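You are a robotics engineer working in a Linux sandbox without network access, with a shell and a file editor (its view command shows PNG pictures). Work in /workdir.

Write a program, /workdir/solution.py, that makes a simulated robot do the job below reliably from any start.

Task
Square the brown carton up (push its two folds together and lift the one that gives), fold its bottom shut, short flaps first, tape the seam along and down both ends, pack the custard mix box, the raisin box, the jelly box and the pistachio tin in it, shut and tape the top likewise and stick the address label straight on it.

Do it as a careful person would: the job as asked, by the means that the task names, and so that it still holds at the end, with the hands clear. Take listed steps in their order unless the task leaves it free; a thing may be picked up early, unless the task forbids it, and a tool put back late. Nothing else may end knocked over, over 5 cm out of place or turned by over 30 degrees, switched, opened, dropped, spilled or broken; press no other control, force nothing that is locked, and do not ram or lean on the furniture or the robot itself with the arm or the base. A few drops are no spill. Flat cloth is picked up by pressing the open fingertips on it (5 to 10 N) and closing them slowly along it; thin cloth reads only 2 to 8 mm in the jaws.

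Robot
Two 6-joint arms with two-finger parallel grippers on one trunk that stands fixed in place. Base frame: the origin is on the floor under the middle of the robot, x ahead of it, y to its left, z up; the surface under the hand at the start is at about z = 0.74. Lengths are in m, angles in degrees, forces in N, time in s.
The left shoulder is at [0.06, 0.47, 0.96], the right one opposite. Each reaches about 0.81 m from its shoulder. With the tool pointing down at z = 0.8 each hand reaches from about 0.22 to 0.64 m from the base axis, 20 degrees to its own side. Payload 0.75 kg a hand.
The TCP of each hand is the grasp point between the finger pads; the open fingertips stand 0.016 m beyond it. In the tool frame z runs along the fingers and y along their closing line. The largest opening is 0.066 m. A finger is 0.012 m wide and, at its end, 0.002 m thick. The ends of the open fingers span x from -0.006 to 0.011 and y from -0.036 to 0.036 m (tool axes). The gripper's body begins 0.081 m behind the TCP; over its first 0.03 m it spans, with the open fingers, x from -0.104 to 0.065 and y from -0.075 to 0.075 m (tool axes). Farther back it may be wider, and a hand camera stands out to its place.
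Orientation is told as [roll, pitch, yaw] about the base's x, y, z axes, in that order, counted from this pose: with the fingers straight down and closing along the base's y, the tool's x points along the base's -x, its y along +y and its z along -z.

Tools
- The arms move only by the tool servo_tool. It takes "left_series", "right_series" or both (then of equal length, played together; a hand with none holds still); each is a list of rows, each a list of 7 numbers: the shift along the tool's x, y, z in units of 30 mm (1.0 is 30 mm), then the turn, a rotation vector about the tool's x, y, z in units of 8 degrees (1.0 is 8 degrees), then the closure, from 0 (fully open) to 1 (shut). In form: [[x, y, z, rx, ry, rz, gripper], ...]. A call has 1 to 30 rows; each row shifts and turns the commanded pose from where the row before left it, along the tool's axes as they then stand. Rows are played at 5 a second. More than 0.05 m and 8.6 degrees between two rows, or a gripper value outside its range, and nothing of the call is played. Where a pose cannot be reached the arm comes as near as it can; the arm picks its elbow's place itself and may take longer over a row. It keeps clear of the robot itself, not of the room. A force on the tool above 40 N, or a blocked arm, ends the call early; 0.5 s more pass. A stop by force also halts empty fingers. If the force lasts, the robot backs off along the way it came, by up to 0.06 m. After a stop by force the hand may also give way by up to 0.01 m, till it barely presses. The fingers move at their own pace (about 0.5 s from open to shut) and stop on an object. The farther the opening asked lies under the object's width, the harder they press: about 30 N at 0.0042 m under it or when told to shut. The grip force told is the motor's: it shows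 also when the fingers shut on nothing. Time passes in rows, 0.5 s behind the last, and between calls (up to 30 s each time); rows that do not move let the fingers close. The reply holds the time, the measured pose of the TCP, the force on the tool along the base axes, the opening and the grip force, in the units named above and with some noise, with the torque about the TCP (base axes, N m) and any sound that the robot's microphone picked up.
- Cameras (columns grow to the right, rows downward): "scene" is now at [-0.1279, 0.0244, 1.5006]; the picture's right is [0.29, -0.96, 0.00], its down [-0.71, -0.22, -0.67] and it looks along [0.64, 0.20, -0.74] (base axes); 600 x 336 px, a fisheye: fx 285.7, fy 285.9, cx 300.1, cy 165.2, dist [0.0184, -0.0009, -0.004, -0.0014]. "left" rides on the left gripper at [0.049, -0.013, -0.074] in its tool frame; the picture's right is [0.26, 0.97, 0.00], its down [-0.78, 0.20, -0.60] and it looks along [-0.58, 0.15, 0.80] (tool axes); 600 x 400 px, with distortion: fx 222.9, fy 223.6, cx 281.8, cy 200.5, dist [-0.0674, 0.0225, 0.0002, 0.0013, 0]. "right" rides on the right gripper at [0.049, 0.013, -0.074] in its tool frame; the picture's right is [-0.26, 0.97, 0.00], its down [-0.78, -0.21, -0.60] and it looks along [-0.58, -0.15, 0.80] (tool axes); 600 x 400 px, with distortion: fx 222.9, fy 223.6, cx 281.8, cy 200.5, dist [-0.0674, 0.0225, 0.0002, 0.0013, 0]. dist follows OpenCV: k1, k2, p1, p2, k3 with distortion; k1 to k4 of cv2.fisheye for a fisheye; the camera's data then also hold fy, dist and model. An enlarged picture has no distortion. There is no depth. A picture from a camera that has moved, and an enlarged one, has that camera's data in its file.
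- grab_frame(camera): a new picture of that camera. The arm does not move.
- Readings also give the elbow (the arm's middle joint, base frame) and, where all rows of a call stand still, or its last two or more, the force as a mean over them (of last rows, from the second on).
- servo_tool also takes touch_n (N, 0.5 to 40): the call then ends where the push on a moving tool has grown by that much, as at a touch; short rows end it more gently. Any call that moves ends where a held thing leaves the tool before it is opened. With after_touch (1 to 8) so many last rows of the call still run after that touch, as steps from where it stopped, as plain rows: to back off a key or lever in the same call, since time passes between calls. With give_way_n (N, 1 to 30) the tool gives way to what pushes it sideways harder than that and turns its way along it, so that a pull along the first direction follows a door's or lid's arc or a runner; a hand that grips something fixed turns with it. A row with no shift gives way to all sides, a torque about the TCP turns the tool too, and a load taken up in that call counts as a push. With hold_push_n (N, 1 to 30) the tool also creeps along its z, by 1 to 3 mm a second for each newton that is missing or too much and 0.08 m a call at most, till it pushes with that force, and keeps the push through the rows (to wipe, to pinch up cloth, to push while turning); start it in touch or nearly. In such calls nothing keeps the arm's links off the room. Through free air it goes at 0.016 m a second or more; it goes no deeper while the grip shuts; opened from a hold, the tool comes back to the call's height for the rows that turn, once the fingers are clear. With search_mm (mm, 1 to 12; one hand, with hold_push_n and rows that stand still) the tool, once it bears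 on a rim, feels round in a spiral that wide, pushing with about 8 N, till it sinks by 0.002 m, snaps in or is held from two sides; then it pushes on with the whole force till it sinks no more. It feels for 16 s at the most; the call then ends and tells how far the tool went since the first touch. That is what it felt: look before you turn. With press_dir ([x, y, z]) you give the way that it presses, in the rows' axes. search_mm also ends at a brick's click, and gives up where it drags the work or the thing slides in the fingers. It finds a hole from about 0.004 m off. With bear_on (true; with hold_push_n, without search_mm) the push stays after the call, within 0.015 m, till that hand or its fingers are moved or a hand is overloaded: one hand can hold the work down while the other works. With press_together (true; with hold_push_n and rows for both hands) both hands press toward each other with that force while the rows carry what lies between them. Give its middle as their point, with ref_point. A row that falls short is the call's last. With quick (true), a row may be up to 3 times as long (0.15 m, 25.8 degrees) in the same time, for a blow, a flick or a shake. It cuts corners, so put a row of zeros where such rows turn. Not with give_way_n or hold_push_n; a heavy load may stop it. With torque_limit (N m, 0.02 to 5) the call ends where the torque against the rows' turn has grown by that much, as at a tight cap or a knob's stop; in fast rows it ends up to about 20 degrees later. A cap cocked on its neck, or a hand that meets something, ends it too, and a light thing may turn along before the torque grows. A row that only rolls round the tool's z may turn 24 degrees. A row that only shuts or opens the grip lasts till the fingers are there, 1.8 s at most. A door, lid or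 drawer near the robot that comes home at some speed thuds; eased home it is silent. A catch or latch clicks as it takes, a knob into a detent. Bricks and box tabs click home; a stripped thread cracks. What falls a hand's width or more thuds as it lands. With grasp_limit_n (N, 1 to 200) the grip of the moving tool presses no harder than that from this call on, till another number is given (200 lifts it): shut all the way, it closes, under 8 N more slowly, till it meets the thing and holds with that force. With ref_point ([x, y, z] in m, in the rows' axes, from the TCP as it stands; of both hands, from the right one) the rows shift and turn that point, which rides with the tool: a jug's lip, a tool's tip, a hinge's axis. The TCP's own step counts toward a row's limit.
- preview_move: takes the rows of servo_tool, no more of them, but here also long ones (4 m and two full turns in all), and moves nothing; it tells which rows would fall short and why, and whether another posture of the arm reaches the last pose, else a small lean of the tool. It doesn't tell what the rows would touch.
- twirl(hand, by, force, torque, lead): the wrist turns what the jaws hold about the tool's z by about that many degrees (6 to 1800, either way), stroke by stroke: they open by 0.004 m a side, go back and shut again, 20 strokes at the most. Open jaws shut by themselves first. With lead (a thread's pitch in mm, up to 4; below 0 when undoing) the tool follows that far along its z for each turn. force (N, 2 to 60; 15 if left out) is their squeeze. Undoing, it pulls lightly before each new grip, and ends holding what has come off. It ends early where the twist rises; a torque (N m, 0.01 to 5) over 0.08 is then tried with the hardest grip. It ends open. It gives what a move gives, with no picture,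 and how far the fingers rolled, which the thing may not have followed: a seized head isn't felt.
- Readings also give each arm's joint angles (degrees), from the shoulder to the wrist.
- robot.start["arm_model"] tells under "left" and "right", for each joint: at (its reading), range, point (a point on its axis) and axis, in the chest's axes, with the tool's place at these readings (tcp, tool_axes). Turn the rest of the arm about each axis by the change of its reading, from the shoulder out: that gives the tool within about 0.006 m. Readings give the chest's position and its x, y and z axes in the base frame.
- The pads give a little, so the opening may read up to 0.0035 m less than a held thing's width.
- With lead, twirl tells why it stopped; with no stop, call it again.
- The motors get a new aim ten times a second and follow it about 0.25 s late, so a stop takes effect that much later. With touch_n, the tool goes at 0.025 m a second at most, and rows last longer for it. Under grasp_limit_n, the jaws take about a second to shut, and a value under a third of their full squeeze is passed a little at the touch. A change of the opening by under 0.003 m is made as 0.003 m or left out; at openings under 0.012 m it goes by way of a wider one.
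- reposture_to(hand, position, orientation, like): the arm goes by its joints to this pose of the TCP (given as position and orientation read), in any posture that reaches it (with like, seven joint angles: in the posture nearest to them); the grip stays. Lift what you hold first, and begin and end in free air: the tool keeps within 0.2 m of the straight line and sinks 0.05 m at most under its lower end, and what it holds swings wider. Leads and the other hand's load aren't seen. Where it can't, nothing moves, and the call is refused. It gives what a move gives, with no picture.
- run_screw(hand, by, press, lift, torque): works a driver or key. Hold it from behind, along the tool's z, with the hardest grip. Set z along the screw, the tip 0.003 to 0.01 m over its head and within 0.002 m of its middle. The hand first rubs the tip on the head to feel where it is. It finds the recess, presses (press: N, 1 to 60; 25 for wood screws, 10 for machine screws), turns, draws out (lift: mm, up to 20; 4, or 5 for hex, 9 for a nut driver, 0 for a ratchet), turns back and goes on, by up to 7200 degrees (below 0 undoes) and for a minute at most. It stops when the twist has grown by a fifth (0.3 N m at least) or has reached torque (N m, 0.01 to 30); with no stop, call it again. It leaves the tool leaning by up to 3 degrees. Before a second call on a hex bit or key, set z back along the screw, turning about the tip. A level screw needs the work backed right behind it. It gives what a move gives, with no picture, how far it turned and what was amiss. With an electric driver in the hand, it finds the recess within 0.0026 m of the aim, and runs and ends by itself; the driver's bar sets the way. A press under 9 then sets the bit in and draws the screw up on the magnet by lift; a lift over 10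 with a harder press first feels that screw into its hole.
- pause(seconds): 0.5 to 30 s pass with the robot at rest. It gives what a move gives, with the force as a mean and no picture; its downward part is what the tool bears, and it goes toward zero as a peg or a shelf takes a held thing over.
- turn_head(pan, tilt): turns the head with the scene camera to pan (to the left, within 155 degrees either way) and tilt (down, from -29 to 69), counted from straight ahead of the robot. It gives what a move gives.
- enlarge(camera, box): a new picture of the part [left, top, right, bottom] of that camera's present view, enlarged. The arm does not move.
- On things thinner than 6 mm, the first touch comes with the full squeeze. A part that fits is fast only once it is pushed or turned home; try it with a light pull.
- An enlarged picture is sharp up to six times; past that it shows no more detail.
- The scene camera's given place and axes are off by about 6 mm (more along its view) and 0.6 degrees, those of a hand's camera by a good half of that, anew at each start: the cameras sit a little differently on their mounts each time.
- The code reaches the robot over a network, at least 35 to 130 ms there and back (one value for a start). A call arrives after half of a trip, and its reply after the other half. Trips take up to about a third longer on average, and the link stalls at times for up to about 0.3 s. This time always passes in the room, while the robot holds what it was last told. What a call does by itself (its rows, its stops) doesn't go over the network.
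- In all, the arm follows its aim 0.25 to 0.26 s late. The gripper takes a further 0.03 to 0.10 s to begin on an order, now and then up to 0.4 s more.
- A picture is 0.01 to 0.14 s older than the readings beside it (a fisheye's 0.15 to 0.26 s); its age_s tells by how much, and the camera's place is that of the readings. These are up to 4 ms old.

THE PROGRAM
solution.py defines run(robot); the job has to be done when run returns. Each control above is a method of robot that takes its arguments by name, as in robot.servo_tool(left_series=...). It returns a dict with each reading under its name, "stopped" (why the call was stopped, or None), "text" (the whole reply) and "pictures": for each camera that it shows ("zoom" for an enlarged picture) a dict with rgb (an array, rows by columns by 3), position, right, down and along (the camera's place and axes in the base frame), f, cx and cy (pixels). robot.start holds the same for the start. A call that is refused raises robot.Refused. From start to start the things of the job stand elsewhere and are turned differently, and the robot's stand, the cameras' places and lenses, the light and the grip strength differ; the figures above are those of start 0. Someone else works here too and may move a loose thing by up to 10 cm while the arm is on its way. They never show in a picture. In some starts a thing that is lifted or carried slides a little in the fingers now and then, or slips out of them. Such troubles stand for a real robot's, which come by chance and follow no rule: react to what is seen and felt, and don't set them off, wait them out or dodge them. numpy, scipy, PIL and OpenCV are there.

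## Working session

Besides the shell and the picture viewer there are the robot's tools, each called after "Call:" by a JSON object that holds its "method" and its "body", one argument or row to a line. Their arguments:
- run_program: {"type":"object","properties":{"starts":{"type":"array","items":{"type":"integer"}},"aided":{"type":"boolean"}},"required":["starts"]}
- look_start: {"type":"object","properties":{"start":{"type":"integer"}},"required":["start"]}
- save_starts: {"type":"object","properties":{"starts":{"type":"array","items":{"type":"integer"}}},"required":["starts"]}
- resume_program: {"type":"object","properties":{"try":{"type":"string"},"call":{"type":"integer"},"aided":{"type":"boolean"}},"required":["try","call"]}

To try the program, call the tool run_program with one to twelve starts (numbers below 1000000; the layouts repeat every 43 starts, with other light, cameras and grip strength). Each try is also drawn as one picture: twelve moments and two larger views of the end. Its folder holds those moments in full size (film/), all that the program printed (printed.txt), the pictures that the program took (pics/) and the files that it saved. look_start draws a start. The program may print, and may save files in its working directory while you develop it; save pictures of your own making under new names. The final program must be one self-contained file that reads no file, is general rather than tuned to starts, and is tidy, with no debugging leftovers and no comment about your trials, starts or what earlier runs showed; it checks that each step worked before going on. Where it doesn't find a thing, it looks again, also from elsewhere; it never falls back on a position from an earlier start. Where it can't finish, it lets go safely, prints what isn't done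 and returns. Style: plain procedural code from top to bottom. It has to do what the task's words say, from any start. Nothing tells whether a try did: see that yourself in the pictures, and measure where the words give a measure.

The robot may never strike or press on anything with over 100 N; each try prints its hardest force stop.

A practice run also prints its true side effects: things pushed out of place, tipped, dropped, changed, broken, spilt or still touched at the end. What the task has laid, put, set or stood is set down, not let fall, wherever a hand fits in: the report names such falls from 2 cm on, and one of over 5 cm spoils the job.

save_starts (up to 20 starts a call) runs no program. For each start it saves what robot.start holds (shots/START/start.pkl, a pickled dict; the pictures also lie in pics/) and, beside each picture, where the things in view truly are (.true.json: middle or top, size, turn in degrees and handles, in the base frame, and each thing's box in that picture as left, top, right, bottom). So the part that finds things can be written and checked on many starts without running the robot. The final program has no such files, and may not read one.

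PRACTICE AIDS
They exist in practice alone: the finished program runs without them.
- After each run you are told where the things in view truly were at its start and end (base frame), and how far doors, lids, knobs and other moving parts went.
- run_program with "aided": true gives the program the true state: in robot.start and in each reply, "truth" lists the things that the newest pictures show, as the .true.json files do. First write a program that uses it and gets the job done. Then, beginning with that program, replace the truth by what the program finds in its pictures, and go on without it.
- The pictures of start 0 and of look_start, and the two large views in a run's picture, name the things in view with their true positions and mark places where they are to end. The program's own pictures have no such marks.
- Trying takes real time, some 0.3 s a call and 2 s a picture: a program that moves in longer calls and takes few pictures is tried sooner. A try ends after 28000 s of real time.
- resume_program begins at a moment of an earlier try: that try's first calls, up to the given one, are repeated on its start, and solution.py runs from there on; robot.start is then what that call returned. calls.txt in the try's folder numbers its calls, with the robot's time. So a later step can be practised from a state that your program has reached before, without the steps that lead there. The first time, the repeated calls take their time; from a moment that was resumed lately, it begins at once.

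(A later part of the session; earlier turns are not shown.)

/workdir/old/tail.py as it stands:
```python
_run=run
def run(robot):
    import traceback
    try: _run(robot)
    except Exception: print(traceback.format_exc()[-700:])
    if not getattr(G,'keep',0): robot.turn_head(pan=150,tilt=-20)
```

```bash
cd /workdir && cat s/60_label.py s/25_survey.py; cat dbg.py; cat ed.py b.py
```

```text
# ---------------------------------------------------------------- the label
# Its place is the middle of its free end, and its heading points to the other end.

FEEDER, LABEL_PINCH, LABEL_ASIDE = TABLE + 0.075, 0.017, -0.032


def label_shape(place, height=FEEDER, slopes=(0, 0, 0)):
    """The label as three strips, each with its own slope."""
    end, along = frame_at(place, height)
    ends = np.cumsum([end] + [(along * cos(slope) - Z * sin(slope)) * 0.038 for slope in slopes], 0)
    return [('white', np.array([point + np.cross(Z, along) * v for point in pair for v in (-0.038, 0.038)]))
            for pair in zip(ends, ends[1:])]


def label_grip(hand, point, along, tilt, slip=np.zeros(3)):
    """The fingertips one over the other, pointing along the label; `slip` is their shift and turn in its plane."""
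    frame = rot(np.cross(Z, along), tilt) @ rot(Z, heading(along))
    return point + frame @ vec(*slip[:2], 0), frame @ rot(Z, slip[2]) @ tool_axes(X, Y * SIDE[hand])


def label_skew(hand, place):
    """How far the hand turns from the label's length, so that its wrist bends to the side."""
    bearing = heading(frame_at(place)[0] - shoulder(hand))
    return SIDE[hand] * np.clip(14 - SIDE[hand] * wrap(place[2] - bearing), 0, 30)


def take_label(place):
    """Pinches the end that juts out of the feeder and peels the label off."""
    def grip(hand, depth, up=0.0, tilt=22):
        end, along = frame_at(place, FEEDER)
        return label_grip(hand, end + along * depth + Z * up, along, tilt, vec(0, 0, label_skew(hand, place)))

    peel = ((0.016, 0.015, 18), (0.02, 0.03, 10), (0.028, 0.05, 8))
    for _ in range(4):
        hand = 'left' if all(allowed(solve('left', grip('left', *stage))) for stage in ((0.02,), *peel)) else 'right'
        arms[hand]['grip'] = 0.0
        swing(**{hand: grip(hand, -0.05, 0.06)})
        move(**{hand: grip(hand, -0.012, 0.004)}, speed=0.015)
        settle(hand)
        if lies_at([close_up(grab('scene'), label_shape(place))], label_shape(place)):
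            approach(hand, grip(hand, 0.015))
            settle(hand)
            jaws(**{hand: 1}, grasp_limit_n=200)
            move(**{hand: [grip(hand, *stage) for stage in peel]}, speed=0.006, free=False)
            move(**{hand: grip(hand, -0.12, 0.13, 8)}, speed=0.015)
            if not lies_at([close_up(grab('scene'), label_shape(place))], label_shape(place), 0.88):
                arms[hand].update(holds='label', load=np.array([(x, y, 0.1) for x in (-0.07, 0.07) for y in (-0.04, 0.04)]))
                state['label'] = hand, label_skew(hand, place)
                return
            jaws(**{hand: 0})
        move(**{hand: grip(hand, -0.08, 0.08)}, speed=0.02)
        park(hand)
        place = find('label', label_shape, place)
    raise RuntimeError('the label cannot be taken from its feeder')


def press_label(hand, box, places):
    """Presses on the label at these places along the seam, and stays on the last one."""
    def over(u, up):
        axes = leaning(box['along'] * SIDE[hand], 22 if hand == 'right' else 42, box['along'])
        return {hand: in_reach(hand, box_point(box, u, LABEL_ASIDE, SHUT + up), axes)}

    arms[hand]['grip'] = 0.35
    swing(**over(places[0], 0.06))
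    for before, u in zip(places[:1] + places, places):
        move(**over(before, 0.014), speed=0.01, free=False)
        move(**over(u, 0.014), speed=0.01, free=False, wait=0)
        move(**over(u, 0), speed=0.005, free=False, push={hand: -Z * 8})


def lift_off(hand):
    move(**{hand: shifted(hand, Z * 0.014)}, speed=0.01, free=False)
    move(**{hand: shifted(hand, Z * 0.055)})
    park(hand)


def stick_label(box, hand, skew):
    """Lays the label along the near half of the top; the other hand pins it there, and the right one presses the rest on."""
    other, along = HANDS[hand == 'left'], box['along'] * -SIDE[hand]
    middle, slip = box_point(box, 0, LABEL_ASIDE, SHUT), vec(0, 0, skew)

    def hold(height, tilt, up=0.0):
        point = middle + along * (0.06 - np.sqrt(0.096 ** 2 - height ** 2)) + Z * (height + up)
        return {hand: label_grip(hand, point, along, tilt, slip)}

    swing(**hold(0.045, 8, 0.06))
    move(**hold(0.045, 8, 0.008), speed=0.012)
    settle(hand)
    check_unmoved('carton', box['shape'])
    tips = read_pose(hand)[0]
    wanted = vec(*(tips - along * LABEL_PINCH)[:2], heading(along), 24, 29)
    found = sight('scene', lambda numbers: label_shape(numbers, tips[2] + 0.003, (8, *numbers[3:])), wanted,
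                  (0.004, 0.004, 6, 6, 6), 0.02, wanted[2] + np.arange(-24, 25, 6))
    if found is None:
        raise RuntimeError('the label is not seen in the hand')
    offset = rot(Z, -found[2]) @ (tips - frame_at(found)[0])
    slip = vec(offset[0] - LABEL_PINCH, offset[1], skew + wanted[2] - found[2])
    print('slip', slip)
    for height, tilt in ((0.045, 8), (0.03, 14), (0.018, 25), (0.009, 36)):
        move(**hold(height, tilt), speed=0.005, turn=3)
    arms[hand]['holds'] = 'stuck label'
    press_label(other, box, [u * SIDE[other] for u in (0.045, 0.022, 0)])
    release(hand, 0.8)
    move(**{hand: shifted(hand, Z * 0.012 - along * 0.03)}, speed=0.004, free=False)
    move(**{hand: shifted(hand, Z * 0.04 - along * 0.04)}, speed=0.015)
    park(hand)
    lift_off(other)
    press_label('right', box, [u * SIDE[hand] for u in (0.022, 0.047)])
    lift_off('right')


def check_label(box):
    end = box_point(box, 0.057, LABEL_ASIDE, SHUT)
    wanted = vec(*end[:2], heading(-box['along']))
    found = find('label', lambda place: label_shape(place, end[2]), wanted, reach=0.04)
    if abs(wrap(found[2] - wanted[2], 180)) > 6:
        raise RuntimeError('the label sits askew')
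# ---------------------------------------------------------------- the things and the first survey
# A place on the table is (x, y, heading).

GOODS = {'custard mix box': ('yellow', (0.095, 0.052, 0.042)), 'pistachio tin': ('green', (0.055, 0.055, 0.043)),
         'jelly box': ('red', (0.078, 0.05, 0.028)), 'raisin box': ('purple', (0.072, 0.046, 0.03))}
BOARD, BOARD_SIZE = TABLE + 0.01, (0.24, 0.21)
PARKED = {'left': (vec(0.33, 0.5, 1.0), DOWN), 'right': (vec(0.3, -0.64, 1.0), DOWN)}


def park(*hands):
    swing(**{hand: PARKED[hand] for hand in hands})


def frame_at(place, height=TABLE):
    """Middle and lengthwise direction of a thing at that place."""
    return vec(place[0], place[1], height), vec(cos(place[2]), sin(place[2]), 0)


def goods_size(name):
    """Length, width and height of a thing as it lies."""
    return vec(*GOODS[name][1])[[0, 2, 1] if name in state['on_side'] else [0, 1, 2]]


def goods_shape(name, place, foot):
    colour, size = GOODS[name][0], goods_size(name)
    top, along = frame_at(place, foot + size[2])
    lit = size - vec(0.0008, 0.0008, 0.002)
    return [(colour, drum(top, Z, lit[0] / 2 - 0.001, lit[2] - 0.001) if 'tin' in name else block(top, along, lit))]


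def flat_shape(place):
    """The place is the middle between the two folds of the flat carton, and its heading points to the left one.

    A fourth number tells by what angle the tube has risen.
    """
    middle, along = frame_at(place)
    angle = place[3] if len(place) > 3 else 2
    back, up = 0.15 * cos(angle), 0.15 * sin(angle)
    panels = [(0.13, (-0.03, 0.004), (0.179, 0.004)), (0.127, (0.18 - back, 0.005 + up), (0.179, 0.005)),
              (0.13, (-0.032 - back, 0.006 + up), (0.18 - back, 0.007 + up)), (0.127, (-0.03, 0.002), (-0.032 - back, 0.002 + up))]
    return [('brown', np.array([middle + along * u + np.cross(along, Z) * v + Z * z for u, z in ends for v in (-half, half)]))
            for half, *ends in panels[:len(place)]]


def board_shape(place):
    """The four edges of the board that the goods stand on."""
    middle, along = frame_at(place, BOARD - 0.002)
    return [('edge', block(middle + way * side * length / 2, np.cross(way, Z), (width, 0.006, 0.006)))
            for way, (length, width) in ((along, BOARD_SIZE), (np.cross(along, Z), BOARD_SIZE[::-1])) for side in (-1, 1)]


def gun_shape(middle, axes, hub=False):
    """The handle and the roll of tape, or only the red hub of that."""
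    x, y, z = axes.T
    handle = np.array([middle + x * a + y * b + z * c
                       for a in (-0.1525, -0.0255) for b in (-0.0273, -0.0066) for c in (-0.014, 0.016)])
    colour, radius, width = ('red', 0.036, 0.0005) if hub else ('orange', 0.0525, 0.0485)
    return [(colour, drum(middle + x * 0.0364 + y * 0.0096 + z * 0.027, z, radius, width)), ('red', handle)]


def lying_gun(place):
    return gun_shape(vec(place[0], place[1], TABLE + 0.029), rot(Z, place[2]))


def survey_poses(hand, targets, count):
    """Poses that look at the targets from postures as unlike each other as may be."""
    options = []
    for target in targets:
        for bearing in range(0, 360, 45):
            for rise in (45, 72):
                for roll in range(20, 360, 60):
                    pose = looking_at(hand, target, rot(Z, bearing) @ (X * cos(rise) + Z * sin(rise)), 0.28, rot(Z, roll) @ X)
                    q = solve(hand, pose)
                    if (allowed(q) and 28 < q[4] < 112 and 40 < q[2] < 135 and np.abs(q[[3, 5]]).max() < 130
                            and 0.22 < pose[0][0] < 0.52 and clears(hand, q)):
                        options.append((q * (2, 2, 2, 1, 1, 0.6), pose))
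    chosen = [min(options, key=lambda option: option[0][3] ** 2 + option[0][5] ** 2)]
    while len(chosen) < count:
        chosen.append(max(options, key=lambda option: min(np.linalg.norm(option[0] - q) for q, _ in chosen)))
    return [pose for _, pose in sorted(chosen, key=lambda option: option[0][5])]


def shape_of(name, place):
    if name in GOODS:
        return goods_shape(name, place, BOARD)
    return flat_shape(place) if name == 'carton' else lying_gun(place)


def find_thing(name, near=None):
    """Place of a thing as it lies at the start, sought near its last place or over its part of the table."""
    region, reach, headings = {'carton': ((0.4, -0.15, 90), 0.3, range(0, 180, 6)),
                               'tape gun': ((0.45, -0.52, 0), 0.3, range(0, 360, 10))
                               }.get(name, ((0.38, 0.2, 0), 0.33, range(0, 180, 10)))
    guess, reach = (vec(*region), reach) if near is None else (near, 0.13)
    return find(name, lambda place: shape_of(name, place), guess, reach=reach, headings=headings)


def calibrate(pictures, places):
    """Finds how the joints and the cameras stand off their readings, and with that the places of the things."""
    def unpack(numbers):
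        return (dict(zip(HANDS, numbers[:12].reshape(2, 6))), dict(zip(HANDS + ('scene',), numbers[12:30].reshape(3, 6))),
                dict(zip(places, numbers[30:].reshape(-1, 3))))

    def scene(numbers):
        offsets, mounts, spots = unpack(numbers)
        shape = [solid for name, place in spots.items() for solid in shape_of(name, place)]
        return [(placed(p, mounts[p['camera']], offsets.get(p['camera'])), shape) for p in pictures]

    guess = np.concatenate([np.zeros(30)] + list(places.values()))
    spread = ([0.4, 0.4, 0.4, 1, 1.5, 3.5] * 2 + ([0.002] * 3 + [0.3] * 3) * 2 + [0.005] * 3 + [0.5] * 3
              + [0.01, 0.01, 5] * len(places))
    numbers, share, _ = fit(scene, guess, spread, (0.025, 0.02, 0.012, 0.008, 0.005, 0.004))
    return unpack(numbers), share


def table_goes_on(start, way, width):
    """How far the table goes on from a point in that direction, seen over that width to either side."""
    picture, steps = grab('scene'), np.arange(0, 0.2, 0.002)
    grid = start + way * steps[:, None, None] + np.cross(Z, way) * np.arange(-width, width, 0.01)[:, None]
    bright = np.nanpercentile(sample(picture['pale'], project(picture, grid)), 80, axis=1) > 0.65
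    return steps[max(np.cumprod(bright).sum() - 1, 0)]


def off_edge(place):
    """The place, moved ahead along the left arm's reach where the table stands far off."""
    return np.append(place[:2] + vec(1, 0.7) * np.clip(state['edge'] - 0.255, 0, 0.07), place[2:])


def survey():
    """Finds the things, and looks at them with both hands to learn where the hands truly are."""
    park(*HANDS)
    turn_head(-4, 52)
    state['edge'] = 0.4 - table_goes_on(vec(0.4, -0.1, TABLE), -X, 0.4)
    print('edge', state['edge'])
    places = {name: find_thing(name) for name in (*GOODS, 'carton', 'tape gun')}
    for _ in range(3):
        goods = vec(*np.mean([places[name][:2] for name in GOODS], 0), BOARD + 0.02)
        carton, gun = frame_at(places['carton'])[0], frame_at(places['tape gun'], TABLE + 0.03)[0]
        pictures = []
        for hand, targets in (('left', [goods, (goods + carton) / 2]), ('right', [carton, gun, (goods + carton) / 2])):
            for pose in survey_poses(hand, targets, 7):
                swing(**{hand: pose}, wait=3)
                pictures.append(grab(hand))
            park(hand)
        whole = grab('scene')
        pictures += [enlarge(whole, goods, 0.19), enlarge(whole, carton, 0.24), enlarge(whole, gun, 0.19)]
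        moved = [name for name in places if not lies_at(pictures[-3:], shape_of(name, places[name]))]
        places.update({name: find_thing(name, places[name]) for name in moved})
        if moved:
            continue
        (offsets, mounts, spots), share = calibrate(pictures, places)
        print('CAL', share, offsets, mounts)
        if share > 0.55:
            state.update(mounts=mounts, places=spots, goods={name: np.append(spots[name], BOARD) for name in GOODS})
            for hand in HANDS:
                arms[hand].update(offset=offsets[hand], joints=arms[hand]['joints'] + offsets[hand])
                arms[hand]['aim'] = chain(hand, arms[hand]['joints'])[0]
            return
    raise RuntimeError('the pictures of the hands and the head do not agree')


def lies_at(pictures, shape, least=0.35):
    """Whether the pictures show the shape where it is thought to be."""
    shift, share, count = measure(pictures, lambda shift: [(colour, corners + vec(*shift, 0)) for colour, corners in shape],
                                  (0, 0), (0.005, 0.005), (0.006, 0.004))
    print('  lies', np.round(shift * 1000, 1), round(share, 2), count)
    return share > least and count > 10 and np.linalg.norm(shift) < 0.004

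# ======== debugging layer
import pickle, traceback, copy
np.set_printoptions(precision=4, suppress=True, linewidth=220)
_log=open('log.txt','w'); _dat=open('dat.pkl','wb'); TR={}; CALL=[0]
def print(*a):
    _log.write(' '.join(str(x) for x in a)+'\n'); _log.flush()
class Spy:
    def __init__(s,r): s.r=r; s.start=r.start; s.Refused=r.Refused; s.take(r.start)
    def take(s,r):
        if 'truth' in r: TR.update({t['name']:t for t in r['truth']})
    def __getattr__(s,n):
        def f(**k):
            dump()
            r=getattr(s.r,n)(**k); CALL[0]+=1; s.take(r)
            short=[(a,b) for a,b in r.items() if 'out of reach' in a]
            if short: print('SHORT',CALL[0],short)
            if r.get('stopped'): print('STOP',CALL[0],r['stopped'][:110])
            std=('heard','right joints','left joints','time_s','left_','right_','chest','head','pictures','text','truth','stopped','taken')
            o={a:b for a,b in r.items() if not a.startswith(std+('stops so far',))}
            if o and n!='enlarge': print('   R',CALL[0],str(o)[:200])
            return r
        return f
def dump():
    if 'reply' in state:
        keep={k:v for k,v in state.items() if k not in('robot','reply') and not k.startswith('pic')}
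        pickle.dump((CALL[0],copy.deepcopy(arms),{k:v for k,v in state['reply'].items() if k not in('pictures','text','arm_model')},dict(TR),keep),_dat); _dat.flush()
LAST={}
def ints(v): return ','.join(str(int(round(x))) for x in v)
def brief(tag='',*quiet):
    if quiet: return
    s=f'[{CALL[0]}] {tag}'
    for h in HANDS:
        p,R=read_pose(h); c=arms[h]['aim']
        if np.linalg.norm(LAST.get(h,0)-c[0])>1e-4: s+=f' |{h[0]} '+ints((p-Z*TABLE)*1000)+' e'+ints((p-c[0])*1000)+' F'+ints(read_force(h))
        LAST[h]=c[0]
    print(s)
def T(n=''): return TR['brown carton'+(' '+n if n else '')]
def has(n): return 'brown carton '+n in TR
def wall():
    for n,t in TR.items():
        if 'wall' in n: return t['now'] if 'back' not in n else round(180-t['now'],1)
def fl(w='bottom'):
    if isinstance(w,dict): w='top' if w['rim']<.15 else 'bottom'
    if not has('inside'): return ''
    return ' '.join(f"{n[0]}={T(n+f' {w} flap')['now']:.0f}" for n in('left','right','front','back') if has(n+f' {w} flap'))+f" w={wall()} c={ints(vec(*T('inside')['top'])*1000)} {T('inside')['yaw']:.0f}"
def truebox():
    t=T('inside'); u=vec(-cos(t['yaw']),-sin(t['yaw']),0); u*=np.sign(u[1]); c=vec(*t['top']); c[2]=TABLE
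    return c+u*(-.075*cos(wall())),u,np.cross(u,Z)
def tr(*names):
    for n,t in TR.items():
        if not names or any(x in n for x in names): print('   T',{k:v for k,v in t.items() if k not in('box','shut_open','moves')})
def shot(point,half=70,cam='scene'):
    p=grab(cam); return enlarge(p,point,half/p['f']*np.linalg.norm(point-p['position']))
def restore():
    if 'SAVED' in globals():
        a,k,t=pickle.loads(bytes.fromhex(SAVED)); [arms[h].update(a[h]) for h in a]; state.update(k)
        for n,v in t.items(): TR.setdefault(n,v)
        if state.get('gun_home') is None: state.pop('gun_home',None)
def tbox(rim):
    c,u,_=truebox(); return dict(centre=c,along=u,rim=rim)

NSEEN=[0]
def seen(p,shape_at,numbers,share,count):
    shape=shape_at(numbers); im=p['rgb'].copy(); f,n=contour(p,shape,4)
    if f:
        for u,v in project(p,contour_points(shape,f)): cv2.circle(im,(int(round(u)),int(round(v))),1,(0,255,255),-1)
    NSEEN[0]+=1; cv2.imwrite(f'seen_{NSEEN[0]:02}.jpg',im[...,::-1]); numbers=np.array(numbers)
    print(f'[{CALL[0]}] seen {NSEEN[0]} {p["camera"]}',ints(numbers[:2]*1000),np.round(numbers[2:],1),f'{share:.2f}',count)

def gun_note(tag):
    if 'red tape gun' not in TR or 'box' not in state: return brief(tag)
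    t=TR['red tape gun']; c=vec(*t['centre']); d=unit(c-vec(*t['handles'][0])); P,R=read_pose('right'); hint=R@held_gun(state['gun'])[1][:,2]; best=None
    for a in np.arange(0,360,.5):
        n=rot(d,a)@unit(np.cross(d,X+Y*.1)); gx=rot(n,-10.3)@d
        e=abs(np.degrees(np.arccos(np.clip(n[2],-1,1)))-t['tilt'])+2*(1-n@hint)+abs(wrap(heading(gx)-t['yaw'],180))*.02
        if best is None or e<best[0]: best=(e,np.column_stack([gx,np.cross(n,gx),n]))
    M=best[1]; b,u,a=truebox(); o=c+M@ROLLER-b-Z*state['box']['rim']; e=P-arms['right']['aim'][0]; E=np.array([u,a,Z])
    print(f"[{CALL[0]}] {tag} true={ints(E@o*1000)} dR={ints(rotvec((R@held_gun(state['gun'])[1]).T@M))} c={ints(b[:2]*1000)}")
def read_force(hand): return vec(*state['reply'][hand + '_force'])
def box_axes(box): return np.array([box['along'],np.cross(box['along'],Z),Z])
import glob
def rep(old,new,count=1):
    hits=[f for f in sorted(glob.glob('/workdir/s/*.py')) if old in open(f).read()]
    n=sum(open(f).read().count(old) for f in hits)
    assert n==count,(n,old)
    for f in hits:
        s=open(f).read(); open(f,'w').write(s.replace(old,new))
def fn(name,new):
    import re
    for f in sorted(glob.glob('/workdir/s/*.py')):
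        s=open(f).read(); m=re.search(r'^def '+name+r'\(.*?(?=^\S|\Z)',s,re.S|re.M)
        if m:
            m=re.search(r'^def '+name+r'\([^\n]*\n(?:(?:[ \t][^\n]*)?\n)*',s,re.M)
            tail='\n\n' if m.end()<len(s) else ''
            open(f,'w').write(s[:m.start()]+(new.strip('\n')+'\n'+tail if new.strip() else '')+s[m.end():]); return
    raise KeyError(name)
#!/usr/bin/env python3
"""b.py EXPERIMENT [RUN CALL]: build solution.py; CALL counts as in the log of that run; prints the resume arguments"""
import sys,glob,pickle,os,re
def rundir(n): return glob.glob(f"/workdir/runs/{n}" if "_" in n else f"/workdir/runs/{int(n):03d}_*")[0]
def load(n):
    f=open(rundir(n)+'/dat.pkl','rb'); o=[]
    while True:
        try: o.append(pickle.load(f))
        except EOFError: return o
def offset(n):
    m=re.search(r'^BASE=(\d+)',open(rundir(n)+'/solution.py').read(),re.M); return int(m.group(1)) if m else 0
def sources(): return ''.join(open(f).read()+'\n\n' for f in sorted(glob.glob('/workdir/s/*.py')))
if __name__=='__main__':
    src=sources()+open('dbg.py').read()
    for f in sys.argv[1].split(','): src+=open('x/'+f+'.py').read()
    if len(sys.argv)>2:
        assert int(sys.argv[3])<=load(sys.argv[2])[-1][0], 'beyond the end'
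        d=[x for x in load(sys.argv[2]) if x[0]<=int(sys.argv[3])][-1]; base=offset(sys.argv[2])+int(sys.argv[3])
        src+=f"\nBASE={base}\nSAVED='{pickle.dumps((d[1],d[4],d[3])).hex()}'\n"; pickle.dump(d,open('/tmp/from.pkl','wb'))
        print('resume',os.path.basename(rundir(sys.argv[2])),base)
    elif os.path.exists('/tmp/from.pkl'): os.remove('/tmp/from.pkl')
    src+=open('tail.py').read(); compile(src,'s','exec'); open('solution.py','w').write(src)
```

```bash
cd /workdir && cat wallstat.py && python3 wallstat.py 109 L; cat x/k.py x/a.py tail.py; cat ll.sh
```

```text
import sys,re,glob
for f in sorted(glob.glob(f'runs/{sys.argv[1]}_*/log.txt')):
    out=[];cur=''
    for l in open(f):
        m=re.match(r'\[(\d+)\] (-?0\.122) (\S+) L(\S+) F(\S+) (.*?) ?(-?\d+,-?\d+,-?\d+) g(\S+) n=(\S+).*true=(\S+)',l)
        if m and float(m[5])>0 and (m[2][0]!='-')==(sys.argv[2]=='L'):
            n=m[9].split(','); t=m[10].split(',')
            cur+=f" {m[5]}/{abs(int(n[2]))}{'R' if 'rip' in m[6] else ''}{'S' if 'snap' in m[6] else ''}"; last=(n[1],t[1],t[2],m[1])
        elif cur: out.append(cur+f' piv,v,z,call={",".join(last)}'); cur=''
        if l.startswith('  tape') and len(l)<45: out.append(l.rstrip())
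    print(f.split('/')[1]); print('\n'.join(o for o in out if not o.startswith('  tape') or '-t' in sys.argv))
109_start2
 5.5/2R 6.8/3 7.6/6 5.5/8 3.4/9 2.8/9 piv,v,z,call=33,-12,-42,279
 6.5/3R 7.8/8 4.7/9 3.2/9 3.2/9 3.2/9 piv,v,z,call=33,-14,-41,312
 7.5/4R 7.5/8 5.4/9 3.8/9 3.8/9 3.8/9 piv,v,z,call=31,-12,-43,343
 5.5/2R 6.8/5 5.5/8 3.1/9R 2.8/9 2.8/10 2.8/10 2.8/10S piv,v,z,call=32,-5,-38,470
109_start44
 5.5/3R 6.8/5 5.5/7R 5.1/8 3.9/8 3.5/8R 3.6/8 3.5/8S piv,v,z,call=38,3,-39,236
109_start45
 5.5/2R 6.8/4 6.2/5R 5.5/6 5.5/7 4.5/8 3.6/9 2.8/9S piv,v,z,call=32,-5,-42,286
109_start47
 5.5/2R 6.8/5 5.5/6R 5.5/7 5.4/7 4.7/7R 4.1/8 3.8/8S piv,v,z,call=41,1,-41,245
 5.5/0R 6.8/0 8.1/3 7.9/6R 5.5/7R 5.0/7 5.1/7 4.5/8S piv,v,z,call=37,1,-43,637
109_start48
 5.5/6 5.5/11 2.8/12R 2.8/12 2.8/12 2.8/12 2.8/13S piv,v,z,call=35,-2,-43,250
 5.5/5 5.5/12 2.8/13 2.8/13 2.8/13 2.8/14 piv,v,z,call=26,-2,-41,642
 6.5/9 3.2/11 3.2/12 3.2/12 3.2/11 3.2/12 piv,v,z,call=29,2,-45,673
 7.5/10R 3.8/13 3.8/14 3.8/14 3.8/14 3.8/14 piv,v,z,call=28,0,-43,704
 5.5/4 6.1/8R 3.7/10R 2.7/11 2.7/10 2.7/10 2.7/11 2.7/10S piv,v,z,call=43,-3,-43,830
109_start49
 5.5/2R 6.8/4 5.5/5R 5.5/6 5.5/6 5.5/6R 5.5/7 4.2/7S piv,v,z,call=43,-11,-44,232
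 5.5/1R 6.8/3 7.1/5R 5.5/7 4.5/8 4.1/8R 3.9/8 4.0/8S piv,v,z,call=36,0,-42,634
109_start50
 5.5/2R 6.8/4 6.1/5 5.5/5R 5.5/5 5.5/6R 5.5/6 5.5/7S piv,v,z,call=44,-3,-42,254
 5.5/1R 6.8/2 8.1/4 5.5/5R 5.5/6 5.5/6R 5.5/6 5.5/6S piv,v,z,call=45,-1,-42,646
109_start52
 5.5/1R 6.8/2 8.1/4R 5.5/5 5.5/5 5.5/5R 5.5/5 5.5/6S piv,v,z,call=45,-2,-43,234
 5.5/1R 6.8/2 8.1/4 5.8/4R 5.7/4 5.9/4R 5.6/4 5.5/6S piv,v,z,call=46,-5,-45,631
109_start54
 5.5/3 6.8/8R 3.0/10 2.8/10 2.8/9 2.8/9 piv,v,z,call=42,-8,-41,243
 6.5/8 4.4/12R 3.3/12R 3.3/12 3.3/12 3.3/12 3.3/13 3.3/13RS piv,v,z,call=40,-5,-44,280
 5.5/4 6.3/8 3.6/8R 3.1/8 3.0/8 3.1/8 3.2/8 3.4/8S piv,v,z,call=42,-5,-41,676
109_start55
 5.5/2R 6.8/5 5.5/6 5.5/6R 5.5/6 5.5/6R 5.5/6 5.5/6S piv,v,z,call=45,-2,-42,259
 5.5/2R 6.8/2 8.1/4R 6.0/4 5.6/4 5.5/4R 5.7/4 5.5/5S piv,v,z,call=35,-1,-40,674
109_start56
 5.5/3R 6.8/7 5.4/9R 2.8/9 2.8/9 2.8/9 2.8/9 2.8/9S piv,v,z,call=42,-4,-43,255
 5.5/3 6.8/6R 5.5/8R 3.2/8 3.2/8 3.3/8 3.2/8 3.5/8S piv,v,z,call=41,-2,-42,653
109_start57
 5.5/1R 6.8/3 7.1/5 5.5/6R 5.5/7 4.3/8R 2.8/8 2.8/9S piv,v,z,call=35,1,-38,288
 5.5/0R 6.8/2 8.1/3 7.3/4R 5.7/4 5.6/4R 6.0/5 5.5/6S piv,v,z,call=44,-10,-43,781
def where(): return '<'.join(f'{f.name}:{f.lineno}' for f in traceback.extract_tb(__import__('sys').exc_info()[2])[::-1][:5])
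def inbox(n):
    t=TR[n]; c,u,a=truebox(); o=vec(*t['centre'])-c; return f"IN {n[:4]} uvz={ints(vec(o@u,o@a,o[2])*1000)} yaw={wrap(t['yaw']-heading(u),180):.0f} tilt={t.get('tilt')}"
def lab():
    t=TR['address label']; c,u,a=truebox(); o=vec(*t['centre'])-c
    return f"LAB uvz={ints(vec(o@u,o@a,o[2])*1000)} yaw={wrap(t['yaw']-heading(u),90):.0f} tilt={t.get('tilt')} z={t['foot_top_z']} c={ints(c[:2]*1000)}"
def stages(a=0,b=99):
    for i,s in list(enumerate(STEPS))[a:b]:
        print(f'== {i} {s[0]} [{CALL[0]}] t={state["reply"]["time_s"]}')
        if not achieve(*s): print('GAVE UP'); return
    print(f'== END [{CALL[0]}] t={state["reply"]["time_s"]}'); state['keep']=True
def main(): stages()

def run(robot):
    robot=Spy(robot)
    try:
        wake_up(robot); restore(); main()
    except Exception: print(traceback.format_exc()[-800:])
    dump()
    if not state.get('keep'): robot.r.turn_head(pan=150,tilt=-20)
#!/bin/bash
# ll.sh N PATTERN [width]: filtered logs of the last N runs
for R in $(ls -d runs/* | sort -V | tail -$1); do echo "## $R"; grep -E "$2|STOP|SHORT|Error|Refused" $R/log.txt | cut -c1-${3:-150}; done
```

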